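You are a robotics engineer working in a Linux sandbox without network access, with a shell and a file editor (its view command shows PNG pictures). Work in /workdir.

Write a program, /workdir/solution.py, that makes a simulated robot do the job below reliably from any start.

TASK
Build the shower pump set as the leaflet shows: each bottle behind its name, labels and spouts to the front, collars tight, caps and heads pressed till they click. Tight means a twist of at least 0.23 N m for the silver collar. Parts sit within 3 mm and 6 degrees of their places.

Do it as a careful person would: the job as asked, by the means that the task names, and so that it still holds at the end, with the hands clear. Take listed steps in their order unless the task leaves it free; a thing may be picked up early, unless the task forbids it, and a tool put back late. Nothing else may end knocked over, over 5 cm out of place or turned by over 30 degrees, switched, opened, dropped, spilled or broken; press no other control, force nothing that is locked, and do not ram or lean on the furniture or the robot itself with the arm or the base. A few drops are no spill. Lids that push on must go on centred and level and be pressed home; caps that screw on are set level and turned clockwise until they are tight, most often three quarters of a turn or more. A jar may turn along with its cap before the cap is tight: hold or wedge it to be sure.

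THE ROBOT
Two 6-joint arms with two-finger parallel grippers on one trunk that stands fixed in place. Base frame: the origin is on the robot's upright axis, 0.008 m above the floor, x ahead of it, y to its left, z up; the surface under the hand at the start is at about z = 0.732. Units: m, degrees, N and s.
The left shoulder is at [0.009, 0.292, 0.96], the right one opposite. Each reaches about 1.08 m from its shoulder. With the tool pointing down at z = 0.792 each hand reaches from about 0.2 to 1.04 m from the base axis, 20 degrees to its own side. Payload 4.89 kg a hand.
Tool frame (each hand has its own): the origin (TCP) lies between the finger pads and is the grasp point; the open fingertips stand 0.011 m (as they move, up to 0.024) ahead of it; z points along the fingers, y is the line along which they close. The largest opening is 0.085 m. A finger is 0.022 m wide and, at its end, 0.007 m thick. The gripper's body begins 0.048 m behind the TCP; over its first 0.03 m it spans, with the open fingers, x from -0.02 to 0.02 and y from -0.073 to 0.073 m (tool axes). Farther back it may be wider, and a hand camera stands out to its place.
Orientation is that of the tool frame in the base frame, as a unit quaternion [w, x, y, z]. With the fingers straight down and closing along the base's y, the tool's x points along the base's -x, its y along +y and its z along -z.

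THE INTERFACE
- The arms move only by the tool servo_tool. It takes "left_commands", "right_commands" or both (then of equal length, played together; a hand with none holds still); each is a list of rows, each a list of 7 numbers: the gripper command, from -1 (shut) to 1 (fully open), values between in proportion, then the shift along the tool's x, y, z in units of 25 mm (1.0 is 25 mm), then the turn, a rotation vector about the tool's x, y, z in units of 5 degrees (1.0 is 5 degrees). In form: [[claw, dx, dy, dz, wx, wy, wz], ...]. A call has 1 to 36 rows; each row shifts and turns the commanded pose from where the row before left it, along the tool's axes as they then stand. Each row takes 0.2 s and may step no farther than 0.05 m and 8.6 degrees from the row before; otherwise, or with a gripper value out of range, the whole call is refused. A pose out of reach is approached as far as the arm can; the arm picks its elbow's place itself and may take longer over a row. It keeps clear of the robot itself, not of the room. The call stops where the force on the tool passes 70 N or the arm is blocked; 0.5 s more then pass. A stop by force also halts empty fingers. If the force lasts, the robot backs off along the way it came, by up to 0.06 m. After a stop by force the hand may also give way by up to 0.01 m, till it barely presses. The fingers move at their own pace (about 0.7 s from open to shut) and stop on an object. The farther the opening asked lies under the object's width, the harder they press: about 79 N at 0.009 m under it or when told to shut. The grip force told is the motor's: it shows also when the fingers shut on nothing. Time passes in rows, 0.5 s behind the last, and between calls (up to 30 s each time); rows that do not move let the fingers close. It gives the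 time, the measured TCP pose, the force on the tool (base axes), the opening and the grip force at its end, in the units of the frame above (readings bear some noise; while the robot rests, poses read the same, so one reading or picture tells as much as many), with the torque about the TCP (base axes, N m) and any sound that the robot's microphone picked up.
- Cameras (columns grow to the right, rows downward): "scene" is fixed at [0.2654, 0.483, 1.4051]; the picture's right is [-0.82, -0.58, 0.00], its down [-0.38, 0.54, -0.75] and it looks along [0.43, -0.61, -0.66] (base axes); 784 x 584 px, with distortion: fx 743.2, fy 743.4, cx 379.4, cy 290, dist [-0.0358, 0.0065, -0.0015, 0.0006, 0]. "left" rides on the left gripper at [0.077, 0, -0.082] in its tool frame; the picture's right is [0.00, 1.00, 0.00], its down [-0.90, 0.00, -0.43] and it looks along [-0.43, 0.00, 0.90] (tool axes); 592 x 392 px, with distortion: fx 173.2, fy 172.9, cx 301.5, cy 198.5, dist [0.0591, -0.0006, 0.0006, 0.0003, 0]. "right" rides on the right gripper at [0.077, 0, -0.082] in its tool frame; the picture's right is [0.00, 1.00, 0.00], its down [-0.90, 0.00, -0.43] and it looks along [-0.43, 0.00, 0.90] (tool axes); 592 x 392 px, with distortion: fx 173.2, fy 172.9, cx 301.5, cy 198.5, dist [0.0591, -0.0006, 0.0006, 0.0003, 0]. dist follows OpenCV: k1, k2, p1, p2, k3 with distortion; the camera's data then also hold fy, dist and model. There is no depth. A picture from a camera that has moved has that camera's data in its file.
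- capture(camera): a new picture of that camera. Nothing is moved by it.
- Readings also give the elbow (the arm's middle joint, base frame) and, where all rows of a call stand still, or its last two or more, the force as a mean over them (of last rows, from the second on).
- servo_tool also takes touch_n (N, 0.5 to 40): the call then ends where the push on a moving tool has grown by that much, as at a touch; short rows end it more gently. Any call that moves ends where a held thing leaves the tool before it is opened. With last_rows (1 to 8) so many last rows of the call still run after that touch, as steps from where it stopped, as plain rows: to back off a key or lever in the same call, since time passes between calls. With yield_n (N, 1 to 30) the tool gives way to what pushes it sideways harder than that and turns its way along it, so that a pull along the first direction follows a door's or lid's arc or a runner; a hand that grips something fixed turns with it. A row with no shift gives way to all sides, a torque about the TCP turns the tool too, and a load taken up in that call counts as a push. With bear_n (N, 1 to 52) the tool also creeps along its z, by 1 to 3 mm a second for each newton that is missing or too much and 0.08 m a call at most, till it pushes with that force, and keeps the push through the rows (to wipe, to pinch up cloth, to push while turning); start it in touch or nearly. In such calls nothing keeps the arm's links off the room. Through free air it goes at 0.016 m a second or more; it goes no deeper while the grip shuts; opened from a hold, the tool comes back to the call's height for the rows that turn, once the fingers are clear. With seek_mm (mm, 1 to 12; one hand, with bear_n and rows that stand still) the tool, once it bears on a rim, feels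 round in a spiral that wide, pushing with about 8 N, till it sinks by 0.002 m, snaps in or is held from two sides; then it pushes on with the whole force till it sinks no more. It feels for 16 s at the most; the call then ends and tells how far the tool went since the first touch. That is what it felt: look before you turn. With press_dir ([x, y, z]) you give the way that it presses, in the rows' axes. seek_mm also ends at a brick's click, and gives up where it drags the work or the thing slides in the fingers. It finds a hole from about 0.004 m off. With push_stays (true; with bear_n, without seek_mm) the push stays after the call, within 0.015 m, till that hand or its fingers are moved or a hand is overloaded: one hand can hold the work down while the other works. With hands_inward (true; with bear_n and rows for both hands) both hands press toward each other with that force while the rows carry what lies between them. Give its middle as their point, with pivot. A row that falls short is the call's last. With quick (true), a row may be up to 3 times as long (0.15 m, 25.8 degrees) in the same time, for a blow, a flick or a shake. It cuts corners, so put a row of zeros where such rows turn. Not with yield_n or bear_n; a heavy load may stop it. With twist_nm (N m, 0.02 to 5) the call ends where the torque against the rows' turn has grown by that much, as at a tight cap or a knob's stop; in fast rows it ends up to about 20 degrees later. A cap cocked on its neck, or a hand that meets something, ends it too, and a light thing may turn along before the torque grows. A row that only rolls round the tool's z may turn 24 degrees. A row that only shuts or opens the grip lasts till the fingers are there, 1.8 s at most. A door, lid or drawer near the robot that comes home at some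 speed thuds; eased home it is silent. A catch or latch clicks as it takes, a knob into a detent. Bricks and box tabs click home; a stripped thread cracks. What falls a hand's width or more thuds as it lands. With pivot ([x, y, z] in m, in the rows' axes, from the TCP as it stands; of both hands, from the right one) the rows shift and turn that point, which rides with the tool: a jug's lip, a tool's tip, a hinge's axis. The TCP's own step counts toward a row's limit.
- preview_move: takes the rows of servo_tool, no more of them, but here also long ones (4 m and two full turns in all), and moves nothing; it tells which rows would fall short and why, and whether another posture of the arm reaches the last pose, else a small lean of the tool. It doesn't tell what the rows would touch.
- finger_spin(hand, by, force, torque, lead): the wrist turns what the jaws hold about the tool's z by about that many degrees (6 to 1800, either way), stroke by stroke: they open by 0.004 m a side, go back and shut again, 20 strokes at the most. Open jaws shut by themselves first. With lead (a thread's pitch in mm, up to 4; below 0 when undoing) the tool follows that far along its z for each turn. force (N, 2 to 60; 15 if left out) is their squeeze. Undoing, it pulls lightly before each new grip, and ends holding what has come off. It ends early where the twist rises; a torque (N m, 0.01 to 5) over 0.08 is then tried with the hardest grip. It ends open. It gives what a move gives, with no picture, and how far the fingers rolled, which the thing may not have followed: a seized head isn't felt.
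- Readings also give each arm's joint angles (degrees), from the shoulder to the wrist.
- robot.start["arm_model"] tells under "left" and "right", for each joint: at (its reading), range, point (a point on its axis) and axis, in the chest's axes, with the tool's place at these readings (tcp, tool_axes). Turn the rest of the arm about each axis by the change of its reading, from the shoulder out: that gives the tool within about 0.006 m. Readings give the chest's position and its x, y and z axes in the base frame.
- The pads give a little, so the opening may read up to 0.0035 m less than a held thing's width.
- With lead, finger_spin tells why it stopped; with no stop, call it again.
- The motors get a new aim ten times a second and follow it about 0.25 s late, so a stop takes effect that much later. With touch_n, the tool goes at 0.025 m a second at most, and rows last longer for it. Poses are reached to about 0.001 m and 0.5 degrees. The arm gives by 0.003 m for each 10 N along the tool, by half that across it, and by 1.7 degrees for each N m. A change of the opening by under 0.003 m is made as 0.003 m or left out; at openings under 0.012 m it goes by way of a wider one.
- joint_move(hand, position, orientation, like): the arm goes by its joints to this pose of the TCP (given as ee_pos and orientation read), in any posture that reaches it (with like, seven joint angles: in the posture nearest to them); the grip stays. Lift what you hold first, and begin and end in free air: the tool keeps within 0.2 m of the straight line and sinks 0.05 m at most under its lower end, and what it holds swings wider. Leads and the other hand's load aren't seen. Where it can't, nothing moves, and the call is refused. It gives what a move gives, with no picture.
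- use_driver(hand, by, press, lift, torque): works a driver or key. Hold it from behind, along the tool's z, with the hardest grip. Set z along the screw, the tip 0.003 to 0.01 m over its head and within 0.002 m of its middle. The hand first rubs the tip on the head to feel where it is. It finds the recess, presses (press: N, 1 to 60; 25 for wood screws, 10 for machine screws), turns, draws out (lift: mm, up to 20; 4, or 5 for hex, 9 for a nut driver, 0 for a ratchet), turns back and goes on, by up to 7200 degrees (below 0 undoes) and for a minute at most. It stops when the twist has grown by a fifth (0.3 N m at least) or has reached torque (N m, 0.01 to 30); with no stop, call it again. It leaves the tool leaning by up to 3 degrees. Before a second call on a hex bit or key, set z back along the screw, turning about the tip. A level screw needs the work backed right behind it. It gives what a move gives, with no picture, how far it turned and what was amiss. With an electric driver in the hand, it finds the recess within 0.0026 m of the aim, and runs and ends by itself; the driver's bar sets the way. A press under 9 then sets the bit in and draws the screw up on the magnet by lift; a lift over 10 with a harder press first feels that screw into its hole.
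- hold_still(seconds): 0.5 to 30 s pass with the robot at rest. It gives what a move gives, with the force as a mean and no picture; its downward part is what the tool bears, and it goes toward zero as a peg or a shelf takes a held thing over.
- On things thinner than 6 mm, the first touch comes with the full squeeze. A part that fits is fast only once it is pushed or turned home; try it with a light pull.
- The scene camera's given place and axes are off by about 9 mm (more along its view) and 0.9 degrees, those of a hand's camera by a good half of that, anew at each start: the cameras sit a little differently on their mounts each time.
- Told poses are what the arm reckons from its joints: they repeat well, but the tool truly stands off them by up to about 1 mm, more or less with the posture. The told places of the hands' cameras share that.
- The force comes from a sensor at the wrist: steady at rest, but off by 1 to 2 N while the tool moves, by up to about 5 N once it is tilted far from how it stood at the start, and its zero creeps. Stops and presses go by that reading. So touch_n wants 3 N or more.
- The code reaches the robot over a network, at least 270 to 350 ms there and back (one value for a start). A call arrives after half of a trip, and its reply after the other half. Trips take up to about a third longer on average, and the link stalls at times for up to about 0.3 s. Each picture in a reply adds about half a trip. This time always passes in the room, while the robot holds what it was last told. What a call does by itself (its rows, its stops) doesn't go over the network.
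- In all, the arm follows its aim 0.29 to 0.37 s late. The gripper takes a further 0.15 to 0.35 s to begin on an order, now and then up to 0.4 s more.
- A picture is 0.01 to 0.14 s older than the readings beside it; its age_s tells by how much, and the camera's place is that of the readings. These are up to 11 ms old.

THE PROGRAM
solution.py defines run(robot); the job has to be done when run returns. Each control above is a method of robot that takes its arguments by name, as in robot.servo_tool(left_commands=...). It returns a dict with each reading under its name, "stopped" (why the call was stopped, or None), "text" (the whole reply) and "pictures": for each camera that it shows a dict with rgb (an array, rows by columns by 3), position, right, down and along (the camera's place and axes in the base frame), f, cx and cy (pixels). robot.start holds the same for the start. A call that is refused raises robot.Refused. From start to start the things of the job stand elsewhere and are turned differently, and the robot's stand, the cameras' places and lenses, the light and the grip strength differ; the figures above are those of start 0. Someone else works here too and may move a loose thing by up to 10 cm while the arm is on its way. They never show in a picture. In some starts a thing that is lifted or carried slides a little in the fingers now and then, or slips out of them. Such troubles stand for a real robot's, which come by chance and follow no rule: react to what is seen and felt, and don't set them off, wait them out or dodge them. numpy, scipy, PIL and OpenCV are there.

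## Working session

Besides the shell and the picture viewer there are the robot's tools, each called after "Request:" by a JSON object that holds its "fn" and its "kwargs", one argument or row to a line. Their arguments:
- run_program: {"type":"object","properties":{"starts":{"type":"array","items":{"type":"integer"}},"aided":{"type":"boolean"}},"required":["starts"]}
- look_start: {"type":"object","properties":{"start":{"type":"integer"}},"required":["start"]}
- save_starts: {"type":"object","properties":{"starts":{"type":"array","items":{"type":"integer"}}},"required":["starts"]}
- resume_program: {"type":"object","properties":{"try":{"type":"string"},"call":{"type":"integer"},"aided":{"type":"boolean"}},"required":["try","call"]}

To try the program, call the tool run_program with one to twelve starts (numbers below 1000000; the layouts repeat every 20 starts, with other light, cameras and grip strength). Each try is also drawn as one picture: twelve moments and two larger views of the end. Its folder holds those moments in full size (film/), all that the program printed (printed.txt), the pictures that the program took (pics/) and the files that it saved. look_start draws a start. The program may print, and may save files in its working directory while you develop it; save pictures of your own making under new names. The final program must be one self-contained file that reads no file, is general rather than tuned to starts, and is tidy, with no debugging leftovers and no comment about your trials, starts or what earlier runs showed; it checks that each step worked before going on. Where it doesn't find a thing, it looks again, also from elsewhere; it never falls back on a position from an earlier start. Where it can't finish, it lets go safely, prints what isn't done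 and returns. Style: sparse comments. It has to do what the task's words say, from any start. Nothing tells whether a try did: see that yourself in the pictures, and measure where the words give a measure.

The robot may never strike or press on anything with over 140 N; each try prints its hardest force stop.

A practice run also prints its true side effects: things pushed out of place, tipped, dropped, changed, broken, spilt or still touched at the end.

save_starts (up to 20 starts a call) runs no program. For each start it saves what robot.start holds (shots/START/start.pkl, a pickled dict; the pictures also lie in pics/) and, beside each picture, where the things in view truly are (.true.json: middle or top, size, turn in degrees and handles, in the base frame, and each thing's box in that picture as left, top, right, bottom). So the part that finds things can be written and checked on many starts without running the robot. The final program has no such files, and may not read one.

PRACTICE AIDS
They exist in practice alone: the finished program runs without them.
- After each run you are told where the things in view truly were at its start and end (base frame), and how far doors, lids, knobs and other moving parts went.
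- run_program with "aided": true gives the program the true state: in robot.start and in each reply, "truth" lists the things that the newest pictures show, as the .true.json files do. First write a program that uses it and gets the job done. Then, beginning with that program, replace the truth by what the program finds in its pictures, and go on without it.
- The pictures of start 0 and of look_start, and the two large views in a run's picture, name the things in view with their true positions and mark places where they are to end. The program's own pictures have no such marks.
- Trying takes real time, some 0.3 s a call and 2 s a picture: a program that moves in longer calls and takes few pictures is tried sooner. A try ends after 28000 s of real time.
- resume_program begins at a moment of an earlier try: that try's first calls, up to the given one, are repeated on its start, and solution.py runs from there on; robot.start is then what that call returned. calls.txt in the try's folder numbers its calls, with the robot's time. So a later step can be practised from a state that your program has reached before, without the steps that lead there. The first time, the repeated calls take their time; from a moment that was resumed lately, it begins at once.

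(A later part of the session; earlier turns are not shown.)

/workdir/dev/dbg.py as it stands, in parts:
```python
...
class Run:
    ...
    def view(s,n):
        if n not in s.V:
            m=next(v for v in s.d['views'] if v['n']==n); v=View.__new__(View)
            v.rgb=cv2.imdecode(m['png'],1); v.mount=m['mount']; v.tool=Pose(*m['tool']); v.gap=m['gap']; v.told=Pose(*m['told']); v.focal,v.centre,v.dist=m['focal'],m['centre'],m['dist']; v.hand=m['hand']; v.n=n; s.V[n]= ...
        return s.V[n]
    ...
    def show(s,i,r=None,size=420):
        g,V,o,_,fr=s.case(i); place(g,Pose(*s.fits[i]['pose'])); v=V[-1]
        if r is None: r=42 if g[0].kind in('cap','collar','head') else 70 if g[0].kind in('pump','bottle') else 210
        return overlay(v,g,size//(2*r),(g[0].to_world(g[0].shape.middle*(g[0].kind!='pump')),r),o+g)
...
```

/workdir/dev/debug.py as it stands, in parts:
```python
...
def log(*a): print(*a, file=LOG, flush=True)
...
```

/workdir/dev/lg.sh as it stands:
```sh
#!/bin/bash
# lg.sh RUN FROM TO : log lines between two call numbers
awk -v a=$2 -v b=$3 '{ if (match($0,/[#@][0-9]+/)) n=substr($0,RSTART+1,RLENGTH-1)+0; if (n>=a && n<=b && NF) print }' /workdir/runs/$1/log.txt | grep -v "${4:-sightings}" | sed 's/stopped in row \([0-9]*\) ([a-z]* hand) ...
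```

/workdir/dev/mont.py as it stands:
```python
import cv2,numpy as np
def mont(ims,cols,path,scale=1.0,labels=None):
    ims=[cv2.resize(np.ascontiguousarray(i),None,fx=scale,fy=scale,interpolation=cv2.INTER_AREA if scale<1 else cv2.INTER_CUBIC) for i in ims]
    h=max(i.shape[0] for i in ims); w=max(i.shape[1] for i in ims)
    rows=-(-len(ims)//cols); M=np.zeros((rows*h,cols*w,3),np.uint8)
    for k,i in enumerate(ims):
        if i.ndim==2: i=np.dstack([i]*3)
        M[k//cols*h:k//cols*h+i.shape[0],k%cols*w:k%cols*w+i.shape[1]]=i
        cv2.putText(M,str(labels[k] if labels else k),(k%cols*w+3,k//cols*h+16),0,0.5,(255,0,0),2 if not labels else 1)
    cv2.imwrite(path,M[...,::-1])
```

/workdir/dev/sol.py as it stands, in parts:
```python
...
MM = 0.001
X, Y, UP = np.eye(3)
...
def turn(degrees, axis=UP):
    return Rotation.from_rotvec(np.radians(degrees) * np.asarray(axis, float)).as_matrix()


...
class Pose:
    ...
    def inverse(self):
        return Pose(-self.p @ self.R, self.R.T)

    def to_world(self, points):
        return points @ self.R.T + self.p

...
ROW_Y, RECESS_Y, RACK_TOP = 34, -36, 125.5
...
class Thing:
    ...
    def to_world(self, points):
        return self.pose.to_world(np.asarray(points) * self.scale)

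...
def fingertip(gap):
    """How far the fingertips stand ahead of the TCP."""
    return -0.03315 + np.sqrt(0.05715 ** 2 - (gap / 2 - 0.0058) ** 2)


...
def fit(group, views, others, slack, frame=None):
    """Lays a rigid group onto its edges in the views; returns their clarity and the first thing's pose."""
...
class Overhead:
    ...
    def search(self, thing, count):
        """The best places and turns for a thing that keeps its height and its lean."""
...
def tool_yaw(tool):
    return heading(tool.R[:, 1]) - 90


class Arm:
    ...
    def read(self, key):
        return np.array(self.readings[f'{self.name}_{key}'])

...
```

```bash
cd /workdir && cat dev/dbg.py; sed -n 1,200p src/b_vision.py
```

```text
# python dev/dbg.py RUN fit-ids...   (before/after overlays)
from load import *
class Run:
    def __init__(s,name): s.d=pickle.load(open(f'/workdir/runs/{name}/dbg.pkl','rb')); s.fits=s.d['fits']; s.V={}
    def view(s,n):
        if n not in s.V:
            m=next(v for v in s.d['views'] if v['n']==n); v=View.__new__(View)
            v.rgb=cv2.imdecode(m['png'],1); v.mount=m['mount']; v.tool=Pose(*m['tool']); v.gap=m['gap']; v.told=Pose(*m['told']); v.focal,v.centre,v.dist=m['focal'],m['centre'],m['dist']; v.hand=m['hand']; v.n=n; s.V[n]=v
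        return s.V[n]
    def case(s,i):
        f=s.fits[i]; T=lambda L:[Thing(k,Pose(p,R),c) for k,p,R,c in L]
        return T(f['group']),[s.view(n) for n in f['n']],T(f['others']),f['slack'],f['frame'] and Pose(*f['frame'])
    def show(s,i,r=None,size=420):
        g,V,o,_,fr=s.case(i); place(g,Pose(*s.fits[i]['pose'])); v=V[-1]
        if r is None: r=42 if g[0].kind in('cap','collar','head') else 70 if g[0].kind in('pump','bottle') else 210
        return overlay(v,g,size//(2*r),(g[0].to_world(g[0].shape.middle*(g[0].kind!='pump')),r),o+g)
if __name__=='__main__':
    R=Run(sys.argv[1]); I=[a.split(':') for a in sys.argv[2:]]
    mont([R.show(*map(int,i)) for i in I],min(4,len(I)),'/workdir/pics/m.png',labels=[f"{i[0]} {R.fits[int(i[0])]['who']} {R.fits[int(i[0])]['shown']:.2f}" for i in I])
def crop(R,n,p,r,size=260):
    v=R.view(n); x,y=v.project(np.array(p)*MM); return cv2.resize(cv2.getRectSubPix(v.rgb,(2*r,2*r),(float(x),float(y))),(size,size),interpolation=cv2.INTER_CUBIC)
def state(R,n):
    d=pickle.loads(R.d['states'][max(k for k in R.d['states'] if k<=n)]); T=[Thing(k,Pose(p,Q),c) for k,p,Q,c,_ in d['things']]
    for t,x in zip(T,d['things']): t.fallen=t.pose.tilt>30
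    V=[R.view(v['n']) for v in R.d['views'][:12]]; T0=[Thing(k,Pose(p,Q),c) for k,p,Q,c,_ in pickle.loads(next(iter(R.d['states'].values())))['things']]
    for t,u in zip(T,T0): t.colour=colour_of(u,V,T0)
    d['first']=V,T0
    return T,[T[i] for i in d['built']],d


def fingertip(gap):
    """How far the fingertips stand ahead of the TCP."""
    return -0.03315 + np.sqrt(0.05715 ** 2 - (gap / 2 - 0.0058) ** 2)


def hand_boxes(gap):
    """The hand as boxes (x0, x1, y0, y1, z0, z1) in tool axes, each mirrored in y."""
    pad, tip = gap / 2 / MM, fingertip(gap) / MM
    elbow = 62 + pad / 4
    boxes = [(-11.5, 11.5, pad, pad + 7.5, tip - 38, tip), (-7.5, 7.5, pad + 7, pad + 14, tip - 38, tip - 6),
             (-16, 16, pad - 2, pad + 24, -48, tip - 38), (-19.5, 19.5, pad - 8, pad + 13, -55, tip - 42),
             (-11, 11, 0, 44, -107, -48), (-14, 14, 20, (pad + 28 + elbow) / 2, -60, tip - 54),
             (-14, 14, 20, elbow + 1, -97, -52), (-19.5, 19.5, 0, 44, -107, -48), (-39, 39, 0, 39, -200, -107),
             (-57, -30, 0, 25, -125, -86), (39, 105, 0, 15, -130, -78), (-65, 65, 0, 65, -300, -182)]
    return np.array(boxes) * MM


# Seeing

class View:
    """A hand camera's picture. `mount` corrects the told camera pose and is shared by that camera's views."""

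    def __init__(self, picture, mount, tool, gap):
        self.rgb, self.mount, self.tool, self.gap = np.asarray(picture['rgb']), mount, tool, gap
        u, _, vt = np.linalg.svd(np.array([picture['right'], picture['down'], picture['along']]).T)
        self.told = Pose(picture['position'], u @ vt)
        self.focal = np.array([picture['f'], picture.get('fy', picture['f'])])
        self.centre = np.array([picture['cx'], picture['cy']]) - 0.5
        self.dist = np.array(picture.get('dist', np.zeros(5)), float)

    @property
    def camera(self):
        return self.told.nudged(self.mount)

    def project(self, points):
        q = self.camera.to_local(points)
        depth = np.maximum(q[..., 2], 1e-4)
        x, y = q[..., 0] / depth, q[..., 1] / depth
        r2 = x * x + y * y
        k1, k2, p1, p2, k3 = self.dist
        grow = r2 * (k1 + r2 * (k2 + r2 * k3))
        bend = np.stack([x * grow + 2 * p1 * x * y + p2 * (r2 + 2 * x * x),
                         y * grow + 2 * p2 * x * y + p1 * (r2 + 2 * y * y)], -1)
        return (np.stack([x, y], -1) + bend * (r2 < 7)[..., None]) * self.focal + self.centre

    def open_area(self):
        """1 where the hand doesn't block the picture."""
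        mask = np.zeros(self.rgb.shape[:2], np.uint8)
        mask[2:-2, 2:-2] = 1
        for box, side in itertools.product(hand_boxes(self.gap)[:7], (1, -1)):
            inner = box[2] and max(box[2], min(self.gap / 2, 13 * MM))
            corners = np.array(list(itertools.product(box[0:2], (inner * side, box[3] * side), box[4:6])))
            pixels = np.clip(self.project(self.tool.to_world(corners)), -3000, 3000)
            cv2.fillConvexPoly(mask, cv2.convexHull(pixels.round().astype(np.int32)), 0)
        return cv2.erode(mask, np.ones((5, 5), np.uint8)).astype(np.float32)

    def slopes(self):
        smooth = cv2.GaussianBlur(self.rgb.astype(np.float32), (0, 0), 0.6)
        return [cv2.Scharr(smooth, -1, dx, 1 - dx, scale=1 / 32) for dx in (1, 0)]


def sample(image, pixels):
    return cv2.remap(image, pixels.astype(np.float32), None, cv2.INTER_LINEAR)


class Match:
    """Edge points of a model in one view, and the picture's edges along each point's normal."""
    OFFSETS = np.arange(-12, 12.1, 0.5)

    def __init__(self, view, points, steps):
        self.points, self.pull, self.weight = points, np.zeros((0, 3)), np.zeros(0)
        self.peaks, self.trust, self.hits = np.zeros((0, 5)), np.zeros((0, 5)), np.zeros(0)
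        if not len(points):
            return
        pixels = view.project(points)
        rates = np.stack([view.project(points + 1e-5 * axis) - pixels for axis in np.eye(3)], 1) / 1e-5
        along = np.einsum('nk,nkj->nj', steps, rates)
        normal = unit(along[:, ::-1] * [1, -1])
        self.pull = np.einsum('nkj,nj->nk', rates, normal)
        self.weight = np.minimum(np.linalg.norm(along, axis=1) / 4, 1)
        spots = pixels[:, None] + self.OFFSETS[:, None] * normal[:, None]
        gx, gy = (sum(sample(slope, spots + k * along[:, None]) for k in (-0.35, 0, 0.35)) / 3 for slope in view.slopes)
        nx, ny = normal.T[:, :, None, None]
        across, aside = np.linalg.norm(gx * nx + gy * ny, axis=2), np.linalg.norm(gx * ny - gy * nx, axis=2)
        before, here, after = across[:, :-2], across[:, 1:-1], across[:, 2:]
        strength = np.maximum(here - 1.5 * aside[:, 1:-1], 0) * (here > before) * (here >= after)
        place = self.OFFSETS[1:-1] + 0.25 * np.clip((after - before) / np.maximum(2 * here - before - after, 1e-6), -1, 1)
        best = np.argsort(-strength, axis=1)[:, :5]
        self.peaks, strength = np.take_along_axis(place, best, 1), np.take_along_axis(strength, best, 1)
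        clear = strength ** 2 / (strength ** 2 + 25)
        self.trust = clear * np.sqrt(strength / (strength[:, :1] + 1e-6))
        rival = np.minimum(*((strength * (side * self.peaks < 1.5)).max(1, keepdims=True) for side in (1, -1)))
        standing = clear * np.sqrt(np.minimum(strength / (rival + 1e-6), 1))
        self.hits = self.weight * (standing * np.exp(-0.5 * self.peaks ** 2)).max(1)

    def rates(self, frame):
        """Pixels moved along each normal for each unit of a twist in that frame."""
        return np.c_[self.pull @ frame.R, np.cross(self.points - frame.p, self.pull) @ frame.R]


def visible(points, thing, view, others):
    shown, eye = sample(view.open_area, view.project(points)[None])[0] > 0.99, view.camera.p
    for other in others:
        if shown.any() and (thing.kind, other.kind) != ('grate', 'tray'):
            shown[shown] = ~other.hides(points[shown], eye, -0.3 * MM if other is thing else MM)
    return shown


def match(thing, view, others):
    points, steps = thing.edges(view.camera.p)
    shown = visible(points, thing, view, {thing, *others})
    return Match(view, points[shown], steps[shown])


def clarity(matches):
    """The share of the edge points that lie on edges."""
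    return sum(m.hits.sum() for m in matches) / max(sum(m.weight.sum() for m in matches), 10)


def settle(matches, rates, so_far, search):
    """The step, in units of the prior's spread, that best lays the edge points on edges."""
    peaks, trust, weight = (np.concatenate([getattr(m, key) for m in matches]) for key in ('peaks', 'trust', 'weight'))

    def closeness(step, blur):
        return trust * np.exp(-0.5 * ((peaks - (rates @ step)[:, None]) / blur) ** 2)

    def merit(step, blur):
        return weight @ closeness(step, blur).max(1) - (0.3 + 0.01 * weight.sum()) * ((so_far + step) ** 2).sum()

    def descend(step):
        for blur in (2, 1.6, 1.3, 1, 0.8, 0.7, 0.6, 0.6)[0 if search else 3:]:
            share = closeness(step, blur)
            share *= (weight / (share.sum(1) + 0.1))[:, None]
            step = np.linalg.solve(rates.T * share.sum(1) @ rates + 0.5 * np.eye(len(step)),
                                   rates.T @ (share * peaks).sum(1) - 0.5 * so_far)
        return step

    guesses = np.random.default_rng(0).normal(size=(search, len(so_far)))
    starts = [0 * so_far] + sorted(guesses, key=lambda step: -merit(step, 1.5))[:4]
    return max(map(descend, starts), key=lambda step: merit(step, 0.8))


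def spread(x=0.0, y=0.0, z=0.0, roll=0.0, pitch=0.0, yaw=0.0):
    return np.r_[np.array([x, y, z]) * MM, np.radians([roll, pitch, yaw])]


def fit(group, views, others, slack, frame=None):
    """Lays a rigid group onto its edges in the views; returns their clarity and the first thing's pose."""
    others, group = [thing for thing in others if thing not in group], [copy.copy(thing) for thing in group]
    frame, total = frame or group[0].pose, np.zeros(6)
    for search in (200, 0):
        matches = [match(thing, view, others + group) for thing in group for view in views]
        if sum(m.weight.sum() for m in matches) < 3:
            return 0.0, group[0].pose
        step = settle(matches, np.vstack([m.rates(frame) for m in matches]) * slack, total, search)
        total += step
        place(group, frame.nudged(step * slack) @ frame.inverse() @ group[0].pose)
        frame = frame.nudged(step * slack)
    return clarity(matches), group[0].pose


HAND_OUTLINE = MM * np.array([
    [(4, 42.6, 11.1), (-8, 42.6, 10.9)], [(-10.9, 42.5, 6), (-11.1, 42.5, -22)],
    [(6.5, 66.1, -32.6), (6.5, 61.9, -31)], [(12.2, 73.1, -40.7), (12.1, 71.4, -55.1)],
    [(9.7, 14, -48), (9.7, 8.3, -48)], [(9.7, 6, -48.5), (9.7, 1.2, -49.8)]])


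def fit_mount(views, slack):
    """Corrects a camera's mount until the open hand's outline lies where its pictures show it."""
    view = copy.copy(views[0])
    vars(view).pop('slopes', None)
    told = [v.tool.inverse() @ v.told for v in views]
    view.told = Pose(np.mean([t.p for t in told], 0), Rotation.from_matrix([t.R for t in told]).mean().as_matrix())
    view.rgb = np.mean([v.rgb for v in views], 0)
    lines = np.r_[HAND_OUTLINE, HAND_OUTLINE * [1, -1, 1]]
    points = np.linspace(lines[:, 0], lines[:, 1], 10).reshape(-1, 3)
    steps = np.tile((lines[:, 1] - lines[:, 0]) / 10, (10, 1))
    if not view.mount.any():
        slope = np.hypot(*view.slopes).sum(2) / (view.rgb.sum(2) + 60)
        shifts = np.mgrid[-21:22:1.75, -21:22:1.75, -35:36:1.75].reshape(3, -1).T * MM
        pixels = view.project(points - (shifts @ view.told.R.T)[:, None])
        by_side = np.sqrt(sample(cv2.GaussianBlur(slope, (0, 0), 2), pixels)).reshape(len(shifts), 10, 2, -1).mean(1)
        view.mount[:3] = shifts[(by_side.min(1) @ (2, 2, 1, 1, 0.5, 0.5)).argmax()]
    total = np.zeros(6)
    for search in (1, 0, 0):
        found = Match(view, points, steps)
        found.weight[:] = 10
        step = settle([found], -found.rates(view.camera) * slack, total, search)
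        total += step
        view.mount += step * slack


def calibrate(things, views, table):
    """Fits the things, their common size, the table's height and the camera mounts together; returns that height."""
    mounts = list({id(view.mount): view.mount for view in views}.values())
    slack = np.array([spread(5, 5, yaw=5)] * len(things) + [spread(0.05, 0.05, 0.05, 0.3, 0.3, 0.3)] * len(mounts))
```

```bash
cd /workdir/dev && python - <<'E'
import pickle
d=pickle.load(open('/workdir/runs/027_start127/dbg.pkl','rb'))
for n in (25,28,31,36,40,44,50):
    print(n,[t for t in d['truth'][n] if 'tray' in str(t.get('name')) or 'stand' in str(t.get('name')) or 'base' in str(t.get('name'))])
E
python dbg.py 027_start127 3:260 7:260 10:260; cat load.py | head -30
```

```text
25 [{'name': 'pump stand', 'centre': [0.85, -0.064, 0.804], 'size': [0.24, 0.127, 0.13], 'yaw': -165.0, 'tilt': 0, 'foot_top_z': [0.739, 0.869]}, {'name': 'black drip tray', 'centre': [0.664, -0.062, 0.747], 'size': [0.183, 0.04, 0.016], 'yaw': -95.0, 'tilt': 0, 'foot_top_z': [0.739, 0.755]}]
28 [{'name': 'pump stand', 'centre': [0.85, -0.064, 0.804], 'size': [0.24, 0.127, 0.13], 'yaw': -165.0, 'tilt': 0, 'foot_top_z': [0.739, 0.869]}, {'name': 'black drip tray', 'centre': [0.841, -0.032, 0.801], 'size': [0.183, 0.04, 0.016], 'yaw': -165.0, 'tilt': 0, 'foot_top_z': [0.793, 0.809]}]
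31 [{'name': 'pump stand', 'centre': [0.85, -0.064, 0.804], 'size': [0.24, 0.127, 0.13], 'yaw': -165.0, 'tilt': 0, 'foot_top_z': [0.739, 0.869]}, {'name': 'black drip tray', 'centre': [0.841, -0.031, 0.776], 'size': [0.183, 0.04, 0.016], 'yaw': -165.0, 'tilt': 0, 'foot_top_z': [0.768, 0.784]}]
36 [{'name': 'pump stand', 'centre': [0.85, -0.064, 0.804], 'size': [0.24, 0.127, 0.13], 'yaw': -165.0, 'tilt': 0, 'foot_top_z': [0.739, 0.869]}, {'name': 'black drip tray', 'centre': [0.841, -0.03, 0.775], 'size': [0.183, 0.04, 0.016], 'yaw': -165.0, 'tilt': 1, 'foot_top_z': [0.766, 0.784]}]
40 [{'name': 'pump stand', 'centre': [0.85, -0.064, 0.804], 'size': [0.24, 0.127, 0.13], 'yaw': -165.0, 'tilt': 0, 'foot_top_z': [0.739, 0.869]}, {'name': 'black drip tray', 'centre': [0.84, -0.032, 0.775], 'size': [0.183, 0.04, 0.016], 'yaw': -165.0, 'tilt': 1, 'foot_top_z': [0.765, 0.785]}]
44 [{'name': 'pump stand', 'centre': [0.85, -0.064, 0.804], 'size': [0.24, 0.127, 0.13], 'yaw': -165.0, 'tilt': 0, 'foot_top_z': [0.739, 0.869]}, {'name': 'black drip tray', 'centre': [0.841, -0.029, 0.775], 'size': [0.183, 0.04, 0.016], 'yaw': -165.0, 'tilt': 0, 'foot_top_z': [0.766, 0.784]}]
50 [{'name': 'pump stand', 'centre': [0.85, -0.064, 0.804], 'size': [0.24, 0.127, 0.13], 'yaw': -165.0, 'tilt': 0, 'foot_top_z': [0.739, 0.869]}, {'name': 'black drip tray', 'centre': [0.841, -0.031, 0.775], 'size': [0.183, 0.04, 0.016], 'yaw': -164.0, 'tilt': 1, 'foot_top_z': [0.766, 0.784]}]
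import glob,pickle,sys,types,numpy as np,cv2,time
sys.path.insert(0,'/workdir/dev')
from mont import mont
src=''.join(open(f).read() for f in sorted(glob.glob('/workdir/src/[a-z]_*.py')))
open('/workdir/dev/sol.py','w').write(src)
import sol
from sol import *
sol.log=lambda *a:None
STARTS=list(range(20,40))
def pics(s): return pickle.load(open(glob.glob(f'/workdir/runs/01[57]_start{s}/pics.pkl')[0],'rb'))
def views(P,mounts=None,gap=.085):
    mounts=mounts or {h:np.zeros(6) for h in SIDES}
    V=[View(p,mounts[p['cam']],Pose(*p['pose']),p.get('gap',gap)) for p in P]
    for v,p in zip(V,P): v.hand=p['cam']
    return V,mounts
KIND={'pump stand':'stand','black drip tray':'tray','drip grate':'grate','white pump':'pump','bamboo top plate':'plate','silver collar':'collar','black pump head':'head','post cap':'cap'}
def true_things(P):
    T=[]
    for p in P:
        for t in p['truth']:
            if 'centre' in t and not any(u['name']==t['name'] and np.linalg.norm(np.subtract(u['centre'],t['centre']))<.004 for u in T): T.append(t)
    return T
def as_things(T,s=None):
    st=[t for t in T if t['name']=='pump stand']
    if s is None: s=(st[0]['size'][0]+st[0]['size'][1])/.382
    out=[]
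    for t in T:
        k='bottle' if 'bottle' in t['name'] else KIND.get(t['name'])
        if not k: continue
        R=turn(t['yaw']); p=np.array([*t['centre'][:2],t['foot_top_z'][0]])Traceback (most recent call last):
  File "/workdir/dev/dbg.py", line 19, in <module>
    mont([R.show(*map(int,i)) for i in I],min(4,len(I)),'/workdir/pics/m.png',labels=[f"{i[0]} {R.fits[int(i[0])]['who']} {R.fits[int(i[0])]['shown']:.2f}" for i in I])
          ~~~~~~^^^^^^^^^^^^^
  File "/workdir/dev/dbg.py", line 16, in show
    return overlay(v,g,size//(2*r),(g[0].to_world(g[0].shape.middle*(g[0].kind!='pump')),r),o+g)
  File "/workdir/dev/load.py", line 36, in overlay
    im=cv2.resize(v.rgb,None,fx=k,fy=k,interpolation=cv2.INTER_CUBIC)
cv2.error: OpenCV(4.12.0) /io/opencv/modules/imgproc/src/resize.cpp:4211: error: (-215:Assertion failed) inv_scale_x > 0 in function 'resize'
```

```bash
cd /workdir/dev && python - <<'E'
from dbg import *
R=Run('027_start127'); S=Run('027_start129')
i129=[i for i,f in enumerate(S.fits) if f['who']=='held_at'][3]
mont([R.show(7,190,760),R.show(10,190,760),S.show(i129,190,760),S.show(i129+3,190,760)],2,'/workdir/pics/m.png')
E
cd ..; dev/lg.sh 027_start129 18 48 | head -60
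```

```text
== install @18 tray 0
pick @18 left tray 497.1 -80.8 743.9 y101 t0 [0.0 0.0 29.8 y180 t180]
#19 t61 r park n18 g85 -> 381.3 -620.8 1080.0 y0.5 F 0.5 0.0 0.1 T -0.01 gap 85.3/0  
#20 t70 l travel n36 g49 -> 501.8 -58.8 914.3 y62.0 F -0.5 0.1 0.3 T 0.01 gap 49.3/0  
#21 t72 l travel n9 g49 -> 497.1 -80.3 914.5 y101.2 F -0.4 0.0 -0.1 T 0.03 gap 49.3/0  
fit0 @22 track tray 0.65 d -0.2 0.9 0.0 r 0.0 0.0 0.2
#23 t78 l go n20 g49 -> 497.5 -80.1 800.6 y101.8 F -0.4 0.0 0.4 T 0.02 gap 49.3/0  
#24 t80 l feel n6 g49 -> 495.9 -80.8 773.4 y101.8 F -0.5 -0.1 0.4 T 0.02 gap 49.3/0  
fit1 @25 track tray 0.70 d 0.2 0.5 0.0 r 0.0 0.0 -0.1
#26 t82 l grip n1 g36 -> 496.0 -80.8 773.8 y101.7 F 0.0 0.0 0.4 T 0.02 gap 39.1/24  
insert @26 left tray 496.0 -81.0 743.9 y102 t0 [-0.0 -33.7 13.1 y180 t0]
#27 t88 l travel n20 g36 -> 674.9 -15.3 827.6 y42.8 F -0.2 -0.2 -0.2 T 0.04 gap 39.1/24  
fit2 @28 track stand 0.89 d -0.4 -0.3 0.0 r 0.0 0.0 -0.0
fit3 @28 held_at tray 0.54 d 0.1 0.5 -0.6 r -0.1 -2.8 0.0
fit4 @28 held_at tray 0.53 d 0.3 0.9 -4.7 r 0.0 0.2 0.4
fit5 @28 held_at tray 0.53 d 0.3 0.9 -4.7 r 0.0 0.2 0.4
fit6 @28 sight stand 0.92 d 0.1 0.2 0.2 r -0.2 0.1 0.0
#29 t90 l go n2 g36 -> 674.4 -15.0 820.3 y42.8 F -0.5 0.2 0.1 T 0.03 gap 39.1/23  
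#30 t92 l feel n4 g36 -> 674.6 -15.1 802.0 y42.8 F -0.1 -0.3 -0.1 T 0.03 gap 39.1/24  
fit7 @31 held_at tray 0.62 d -0.2 -0.1 -0.0 r -0.1 -0.9 0.1
fit8 @31 held_at tray 0.62 d -0.2 -0.1 -0.2 r -0.1 -0.8 0.1
fit9 @31 held_at tray 0.62 d 0.1 0.4 -3.4 r -0.0 2.2 0.6
fit10 @31 sight stand 0.85 d 0.1 0.1 0.4 r -0.2 0.0 0.0
#32 t93 l align n1 g36 -> 674.6 -15.1 801.1 y42.8 F 0.1 0.2 0.2 T 0.03 gap 39.1/23  
#33 t95 l align n1 g36 -> 675.7 -14.9 799.9 y43.0 F -0.4 0.2 -0.3 T 0.03 gap 39.1/24  
#34 t96 l align n1 g36 -> 675.5 -15.0 798.7 y42.8 F -0.4 -0.1 0.5 T 0.03 gap 39.1/23  
#35 t98 l feel n7 g36 -> 675.6 -14.8 796.1 y42.8 F -0.2 0.0 0.3 T 0.02 gap 39.1/24 STOP4 touch
#36 t99 l go n2 g36 -> 674.4 -14.9 801.8 y42.3 F 0.2 -0.4 -0.3 T -0.01 gap 39.1/23  
fit11 @37 held_at tray 0.62 d -0.2 -0.1 -0.2 r -0.1 -0.2 0.1
fit12 @37 held_at tray 0.61 d -0.3 -0.3 0.7 r -0.1 -1.0 -0.1
fit13 @37 held_at tray 0.70 d -0.0 0.2 -2.3 r -0.1 1.7 0.4
fit14 @37 sight stand 0.85 d -0.1 -0.1 0.4 r -0.2 0.0 -0.0
#38 t101 l align n1 g36 -> 674.3 -14.9 801.6 y43.0 F 0.3 -0.5 -0.4 T 0.01 gap 39.1/24  
#39 t102 l align n1 g36 -> 675.4 -14.8 800.6 y43.0 F 0.1 -0.6 -0.4 T 0.01 gap 39.1/24  
#40 t103 l align n1 g36 -> 675.5 -14.9 799.5 y43.0 F -0.2 -0.1 0.1 T 0.03 gap 39.1/23  
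#41 t105 l feel n7 g36 -> 675.4 -14.7 796.3 y42.9 F 0.4 0.0 -0.5 T 0.01 gap 39.1/23 STOP4 touch
#42 t107 l go n2 g36 -> 674.3 -16.1 802.8 y42.5 F 0.1 0.0 -0.6 T 0.02 gap 39.1/24  
fit15 @43 held_at tray 0.61 d 0.2 0.4 -0.1 r -0.1 -0.4 -0.1
fit16 @43 held_at tray 0.60 d 0.2 0.5 -0.5 r -0.1 -0.1 -0.1
fit17 @43 held_at tray 0.62 d 0.5 0.8 -2.4 r -0.0 1.7 0.2
fit18 @43 sight stand 0.87 d 0.2 0.3 0.3 r -0.2 0.0 0.0
#44 t109 l align n1 g36 -> 675.0 -13.7 801.9 y42.5 F 0.4 -0.4 -0.6 T -0.01 gap 39.1/24  
#45 t110 l align n1 g36 -> 675.3 -14.7 800.9 y42.9 F -0.2 -0.5 -0.5 T 0.02 gap 39.1/24  
#46 t111 l align n1 g36 -> 676.0 -13.5 799.7 y42.9 F -0.4 -0.8 0.0 T 0.01 gap 39.1/23  
#47 t113 l feel n7 g36 -> 676.6 -14.2 796.8 y43.0 F 0.0 -0.1 0.1 T 0.01 gap 39.1/24 STOP4 touch
#48 t114 l go n2 g36 -> 675.6 -13.5 802.9 y42.6 F 0.5 0.1 -1.0 T 0.02 gap 39.1/23  
```

View /workdir/pics/m.png

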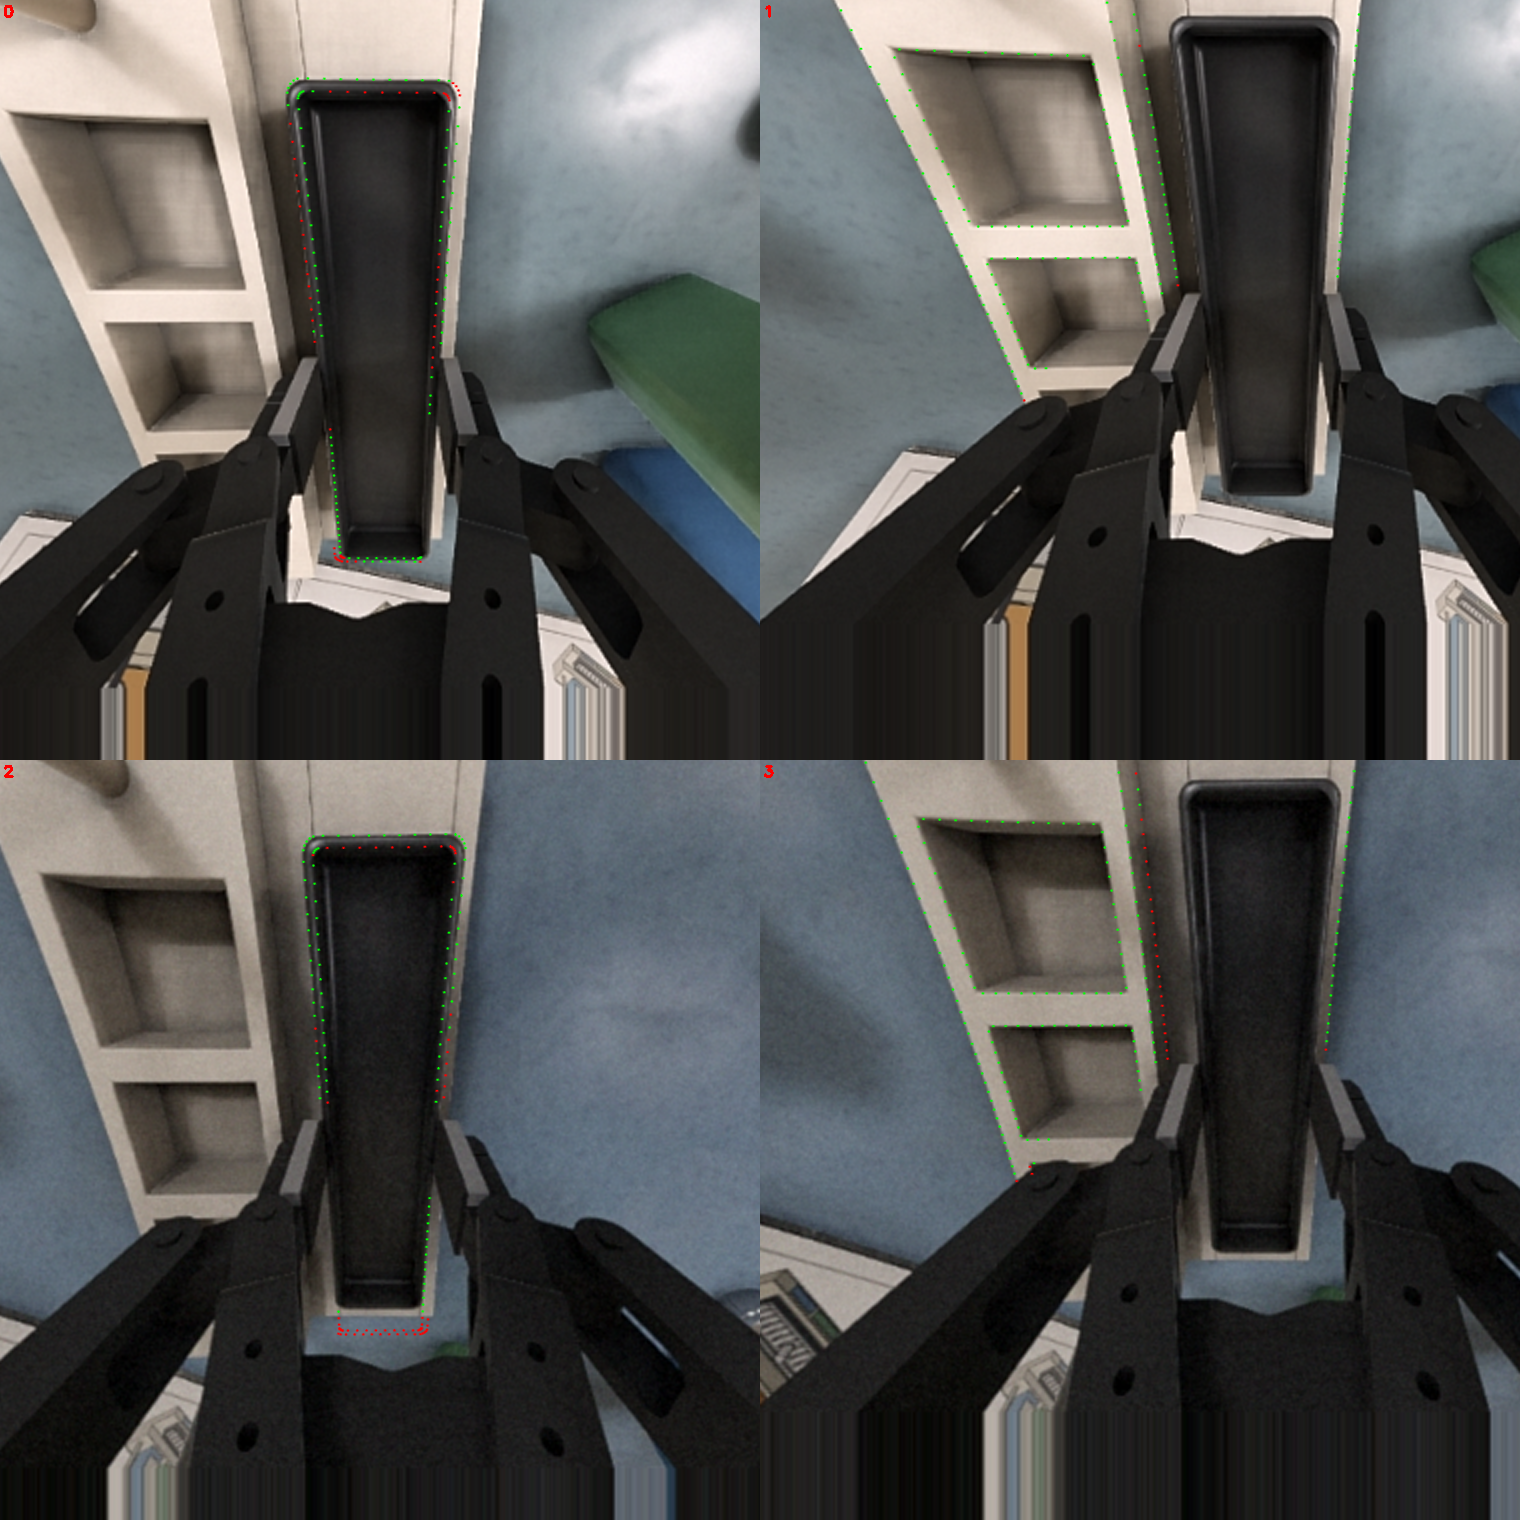

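```bash
cd /workdir/dev; cat > t_tray.py <<'E'
from dbg import *
import re
rows=[]
for d in sorted(glob.glob('/workdir/runs/02[2-7]_start*')):
    try: R=Run(d.split('/')[-1])
    except Exception: continue
    L=open(d+'/log.txt').read(); kind=sys.argv[1]
    for b in L.split('== install')[1:]:
        if b.split()[1]!=kind or '\n insert' not in b: continue
        a,c=b.split('\n insert ',1); z0=float(re.findall(r'grip n1.*?-> \S+ \S+ (\S+)',a)[-1]); c=c.split('\n release')[0].split('TROUBLE')[0]
        sight=held=None; k=0
        for l in c.split('\n'):
            if m:=re.search(r'fit(\d+) @\d+ sight stand',l): sight=int(m[1])
            if (m:=re.search(r'feel n.*?-> (\S+) (\S+) (\S+) y(\S+).*stopped',l)) and sight:
                f=R.fits[sight]; st=Pose(*f['pose']); s=f['group'][0][3]; x,y,z,yaw=map(float,m.groups())
                tr=next(Pose(p,Q) for kk,p,Q,_ in f['others'] if kk==kind); v=R.view(f['n'][0])
                goal=st@Pose(np.array([0,RECESS_Y,14])*MM*s); tool=Pose(np.array([x,y,z])*MM,turn(yaw-tool_yaw(v.tool))@v.tool.R)
                vis=tool@v.tool.inverse()@tr; T=turn(yaw)
                pad=tool.to_world((fingertip(v.gap)-8*MM)*UP)
                e1=(pad-goal.p)@T/MM; e2=(vis.p-goal.p)@T/MM; w=lambda a:(a+90)%180-90
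                rows.append((d[-12:],k,z-z0-14*s,e1[0],e1[1],w(yaw-goal.yaw),e2[0],e2[1],w(vis.yaw-goal.yaw),180-v.tool.tilt)); k+=1
for r in rows:
    if r[1]<3 or r[2]<1.5: print(r[0],r[1],'IN ' if r[2]<1.5 else '   ','h %5.1f | kin %5.1f %5.1f %5.2f | vis %5.1f %5.1f %5.2f lean %.0f'%r[2:])
pickle.dump(rows,open('/tmp/tray_rows.pkl','wb'))
E
OMP_NUM_THREADS=1 python t_tray.py tray
```

```text
/022_start44 0     h   8.6 | kin  -0.1  -0.8 -0.25 | vis  -0.2  -0.6  0.06 lean 2
/022_start44 1     h   4.1 | kin  -0.2   0.2 -0.37 | vis  -0.3   0.4 -0.17 lean 3
/022_start44 2     h   3.6 | kin   0.8  -0.3  0.04 | vis   0.2  -0.2  0.17 lean 4
/022_start44 0 IN  h   0.0 | kin  -0.4  -0.3  0.06 | vis   0.2   0.1 -0.11 lean 1
/022_start45 0 IN  h   0.3 | kin   0.2  -0.1  0.13 | vis  -0.0  -0.1  0.18 lean 1
/022_start46 0 IN  h  -0.2 | kin  -0.3  -0.0  0.14 | vis   0.5  -0.2 -0.00 lean 1
/022_start49 0     h   8.5 | kin   0.6  -1.5 -0.23 | vis   0.2  -0.7  0.14 lean 2
/022_start49 1     h   8.2 | kin  -0.6  -1.1 -0.41 | vis  -0.7   0.0 -0.02 lean 2
/022_start49 2     h   8.4 | kin   1.0  -0.4 -0.47 | vis   0.9   0.6 -0.03 lean 3
/022_start49 0     h   4.4 | kin   0.6  -1.5 -0.39 | vis  -0.1  -0.2  0.16 lean 1
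/022_start49 1     h   4.4 | kin   0.0  -1.8 -0.60 | vis  -0.2  -0.5 -0.03 lean 1
/022_start49 2     h   4.5 | kin   1.3  -0.9 -0.61 | vis   1.2   0.0 -0.16 lean 1
/022_start49 0     h   4.4 | kin   0.2   0.5 -0.16 | vis   0.1   0.4 -0.24 lean 1
/022_start50 0     h   9.6 | kin  -2.1  -1.3  0.57 | vis  -0.0   0.0  0.30 lean 1
/022_start50 1     h   9.3 | kin  -2.3  -1.1  0.37 | vis  -0.4  -0.0  0.12 lean 1
/022_start50 2     h   9.2 | kin  -1.2  -1.4  0.57 | vis   0.9  -0.2  0.21 lean 1
/022_start50 0 IN  h   0.0 | kin  -0.2  -0.5  0.42 | vis   0.1  -0.4  0.03 lean 1
/022_start51 0 IN  h   0.5 | kin  -0.7  -0.8 -0.18 | vis  -0.1  -0.3 -0.15 lean 1
/022_start52 0 IN  h  -0.2 | kin  -0.8   1.2  0.29 | vis   0.2   0.9  0.07 lean 1
/022_start53 0 IN  h   0.2 | kin  -0.1  -0.4  0.39 | vis  -0.3  -0.3  0.02 lean 1
/022_start54 0 IN  h   0.4 | kin  -0.6  -0.2 -0.68 | vis  -0.0   0.3 -0.14 lean 11
/022_start55 0     h   4.7 | kin  -0.9   0.8  0.37 | vis   0.4   0.4 -0.00 lean 1
/022_start55 1     h   4.7 | kin  -0.4  -0.0  0.25 | vis   0.9  -0.6 -0.02 lean 2
/022_start55 2     h   6.3 | kin  -2.4   0.5  0.21 | vis  -1.5   0.0 -0.03 lean 2
/022_start56 0 IN  h   0.6 | kin  -0.3   0.0  0.11 | vis   0.3  -0.1  0.02 lean 1
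/022_start57 0     h   6.6 | kin  -1.0  -0.3  0.84 | vis  -1.9   0.0  0.16 lean 1
/022_start57 1 IN  h   0.2 | kin   0.3   0.1  0.02 | vis   0.2   0.0 -0.38 lean 4
025_start102 0 IN  h   0.4 | kin   0.6   0.2 -0.33 | vis   0.3  -0.2 -0.08 lean 0
025_start103 0 IN  h   0.7 | kin  -0.3  -0.7 -0.13 | vis  -0.2  -0.5  0.16 lean 0
025_start106 0     h   5.3 | kin  -0.6   0.7  0.67 | vis   0.3   0.1  0.12 lean 1
025_start106 1     h   2.8 | kin  -1.5   0.3  0.67 | vis  -0.8  -0.4  0.15 lean 1
025_start106 2     h   5.4 | kin  -0.5   1.3  0.63 | vis   0.2   0.9  0.23 lean 1
025_start106 3 IN  h   0.1 | kin   0.4  -0.2  0.16 | vis   1.4  -0.8 -0.16 lean 1
025_start107 0 IN  h  -0.0 | kin  -0.8   0.4 -0.09 | vis  -0.4  -0.7  0.08 lean 19
025_start108 0     h   4.0 | kin  -0.5  -0.5  0.47 | vis  -0.6  -0.2  0.29 lean 1
025_start108 1 IN  h   0.1 | kin  -0.9   0.6  0.17 | vis  -0.7   0.8 -0.01 lean 1
025_start111 0 IN  h   0.2 | kin  -0.2  -0.8  0.06 | vis  -0.3  -0.6  0.09 lean 0
026_start112 0 IN  h  -0.0 | kin  -0.6   1.3 -0.20 | vis  -0.4   0.5 -0.07 lean 0
026_start113 0 IN  h  -0.1 | kin   0.1   0.6  0.23 | vis   0.5   0.4 -0.04 lean 0
026_start114 0 IN  h   0.0 | kin   0.6   0.3  0.17 | vis  -0.7  -0.2  0.03 lean 11
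026_start115 0 IN  h   0.7 | kin  -0.0   0.7  0.12 | vis  -0.3   0.1  0.20 lean 0
026_start116 0 IN  h   0.1 | kin   0.7   0.5  0.48 | vis   0.2   0.4  0.02 lean 0
026_start117 0 IN  h   0.2 | kin   0.4  -0.2  0.01 | vis   0.3   0.1 -0.02 lean 0
026_start118 0     h   4.2 | kin  -0.7  -0.5 -0.79 | vis  -0.4   0.1 -0.28 lean 0
026_start118 1     h   2.2 | kin  -1.5  -0.7 -0.32 | vis  -1.2   0.3  0.11 lean 0
026_start119 0 IN  h   0.1 | kin   0.3   0.3  0.40 | vis   0.2  -0.5 -0.13 lean 1
026_start120 0     h   4.8 | kin  -0.8  -0.7 -0.50 | vis  -0.3  -1.0 -0.25 lean 0
026_start120 1 IN  h   0.1 | kin  -1.4   0.7 -0.09 | vis  -0.9   0.4  0.12 lean 0
026_start121 0 IN  h   0.4 | kin  -0.2  -0.5 -0.13 | vis  -0.2  -0.1 -0.12 lean 0
026_start122 0 IN  h  -0.1 | kin   1.0  -0.1 -0.10 | vis  -0.2  -0.2 -0.13 lean 1
026_start123 0 IN  h  -3.2 | kin  -0.2   0.7  0.40 | vis  -0.4   0.4  0.14 lean 2
026_start123 1 IN  h  -5.9 | kin  -0.3  -0.6 -0.13 | vis  -0.3  -0.8 -0.19 lean 2
027_start124 0 IN  h   0.1 | kin   0.0   0.5 -0.04 | vis   0.2   0.5 -0.03 lean 0
027_start124 0 IN  h -14.7 | kin   0.3   0.3 -0.09 | vis   0.0   0.3 -0.30 lean 0
027_start125 0 IN  h  -0.1 | kin   1.0  -0.5  0.05 | vis   0.2  -0.1 -0.15 lean 0
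027_start126 0 IN  h   0.1 | kin   0.5   0.5  0.29 | vis   0.3   0.3  0.19 lean 1
027_start127 0     h   4.2 | kin  -0.9   1.4  0.84 | vis   0.0   0.3  0.11 lean 0
027_start127 1     h   4.1 | kin  -2.2  -0.4  0.81 | vis  -0.8  -0.9 -0.18 lean 0
027_start127 2     h   4.7 | kin  -0.5   1.6  0.80 | vis   0.2   1.0  0.00 lean 1
027_start127 0 IN  h  -0.1 | kin  -0.3   0.0  0.79 | vis   0.0  -0.3  0.21 lean 10
027_start128 0     h   4.5 | kin   0.7  -0.5 -0.02 | vis   0.0  -0.1 -0.29 lean 1
027_start128 1 IN  h   0.1 | kin  -0.2   0.1 -0.03 | vis  -0.7   0.3 -0.12 lean 1
027_start129 0     h   9.2 | kin   0.5  -0.6 -0.05 | vis   0.4  -0.5  0.03 lean 3
027_start129 1     h   9.4 | kin   0.4  -0.2  0.07 | vis  -0.1  -0.1  0.23 lean 4
027_start129 2     h   9.9 | kin   1.3  -0.8  0.16 | vis   1.1  -0.3  0.20 lean 4
027_start129 0 IN  h  -0.0 | kin   0.3   0.3  0.10 | vis   0.5   0.5  0.12 lean 1
027_start130 0 IN  h  -0.2 | kin   0.3   0.7  0.12 | vis  -0.4   0.6  0.05 lean 0
027_start131 0 IN  h  -0.0 | kin  -0.4   0.0  0.09 | vis  -0.4  -0.2 -0.07 lean 0
027_start132 0     h   5.4 | kin   0.1   0.1  0.14 | vis  -0.2  -0.3  0.13 lean 1
027_start132 1     h   5.4 | kin   1.0  -0.3  0.04 | vis   0.7  -0.6 -0.25 lean 1
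027_start132 2     h   4.0 | kin  -1.3   0.7  0.47 | vis  -2.0   0.6  0.18 lean 2
027_start132 3 IN  h   0.2 | kin   0.5   1.2  0.42 | vis   0.3   0.7  0.18 lean 1
027_start133 0 IN  h   0.3 | kin   0.7  -0.2 -0.19 | vis   0.3  -0.5  0.03 lean 1
027_start134 0 IN  h   0.0 | kin  -1.0  -0.7  0.08 | vis   0.1  -0.4  0.15 lean 11
027_start134 0 IN  h -13.3 | kin  -0.9   0.1 -0.96 | vis   0.2  -0.7 -0.18 lean 12
027_start134 1 IN  h -13.2 | kin  -1.0   0.3 -0.97 | vis   0.4  -0.4 -0.16 lean 11
027_start134 2 IN  h -11.5 | kin  -1.3   0.9 -0.74 | vis  -0.3  -0.0 -0.01 lean 12
027_start134 3 IN  h  -8.7 | kin  -0.7   2.2 -0.66 | vis   0.4   1.5 -0.26 lean 12
027_start134 4 IN  h -13.6 | kin  -1.5   0.6 -0.67 | vis  -0.5  -0.1 -0.13 lean 12
027_start134 0 IN  h  -8.4 | kin   0.3  -0.7 -0.41 | vis  -0.3  -0.6  0.09 lean 11
027_start134 1 IN  h  -8.3 | kin   0.3  -0.3 -0.72 | vis  -0.6   0.5 -0.33 lean 11
027_start134 2 IN  h -13.2 | kin   1.7   0.1 -0.25 | vis   1.0   0.6  0.18 lean 11
027_start135 0     h   4.7 | kin  -1.1   0.1 -0.16 | vis  -0.1  -0.3 -0.14 lean 1
027_start135 1     h   4.5 | kin  -0.2  -0.0  0.02 | vis   0.6  -0.2  0.06 lean 1
027_start135 2     h   4.6 | kin  -1.4  -0.3  0.01 | vis  -0.4  -0.6  0.03 lean 1
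027_start135 3 IN  h   0.4 | kin  -0.7   0.6 -0.20 | vis   0.4   0.5 -0.09 lean 1
```

```bash
cd /workdir/dev && python - <<'E'
from dbg import *
for run,ns in (('027_start129',(25,28,31,37,43,49,54)),('027_start132',(25,28,31,35,36,37,38,39,40,41,42,43,44,45))):
  R=Run(run)
  for n in ns:
    if n not in R.d['truth']: continue
    v=R.view(n); T=turn(tool_yaw(v.tool)); pad=v.tool.to_world((fingertip(v.gap)-8*MM)*UP)
    t=[t for t in R.d['truth'][n] if 'tray' in t['name']][0]; s=[t for t in R.d['truth'][n] if 'stand' in t['name']]
    print(n,((t['centre']-pad)@T/MM).round(1),t['yaw'],t['tilt'],t['foot_top_z'],'tool tilt',round(180-v.tool.tilt,1),round(tool_yaw(v.tool),1), s and (s[0]['centre'],s[0]['yaw'],((np.subtract(t['centre'],s[0]['centre']))@turn(s[0]['yaw'])/MM).round(1)))
E
```

```text
25 [-0.4 -1.  -8.6] -79.0 0 [0.744, 0.76] tool tilt 0.3 -258.2 ([0.697, -0.039, 0.807], -137.0, array([ 174.9, -105.7,  -55. ]))
28 [  0.3   0.1 -13.3] -137.0 0 [0.792, 0.809] tool tilt 0.1 42.8 ([0.697, -0.039, 0.807], -137.0, array([ -0.3, -32.6,  -7. ]))
31 [ -0.2  -0.2 -12.7] -137.0 3 [0.762, 0.788] tool tilt 3.3 42.8 ([0.697, -0.039, 0.807], -137.0, array([  1.1, -32.5, -32. ]))
37 [ -0.8   0.1 -12.5] -138.0 4 [0.761, 0.788] tool tilt 4.1 42.3 ([0.697, -0.039, 0.807], -137.0, array([  1.9, -33.2, -32. ]))
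43 [ -0.5   0.1 -12.5] -138.0 3 [0.762, 0.789] tool tilt 4.3 42.5 ([0.697, -0.039, 0.807], -137.0, array([  2.5, -32.5, -31. ]))
49 [ -0.3   0.5 -12.6] -137.0 4 [0.762, 0.79] tool tilt 4.8 42.6 ([0.697, -0.039, 0.807], -137.0, array([ -0.2, -34. , -31. ]))
25 [-0.7  0.1 -9.9] 53.0 0 [0.737, 0.753] tool tilt 0.2 53.6 ([0.766, -0.197, 0.802], 75.0, array([-75.2, 199.3, -57. ]))
36 [-1.3  0.4 -8.8] -105.0 1 [0.764, 0.783] tool tilt 1.0 -104.5 ([0.766, -0.197, 0.802], 75.0, array([  0.8, -33.9, -29. ]))
40 [-1.  -0.3 -7.9] -104.0 1 [0.764, 0.784] tool tilt 1.5 -104.1 ([0.766, -0.197, 0.802], 75.0, array([ -0.4, -33.2, -28. ]))
44 [-0.3  0.  -7.8] -105.0 0 [0.765, 0.782] tool tilt 0.7 -104.5 ([0.766, -0.197, 0.802], 75.0, array([  0.6, -33. , -28. ]))
```

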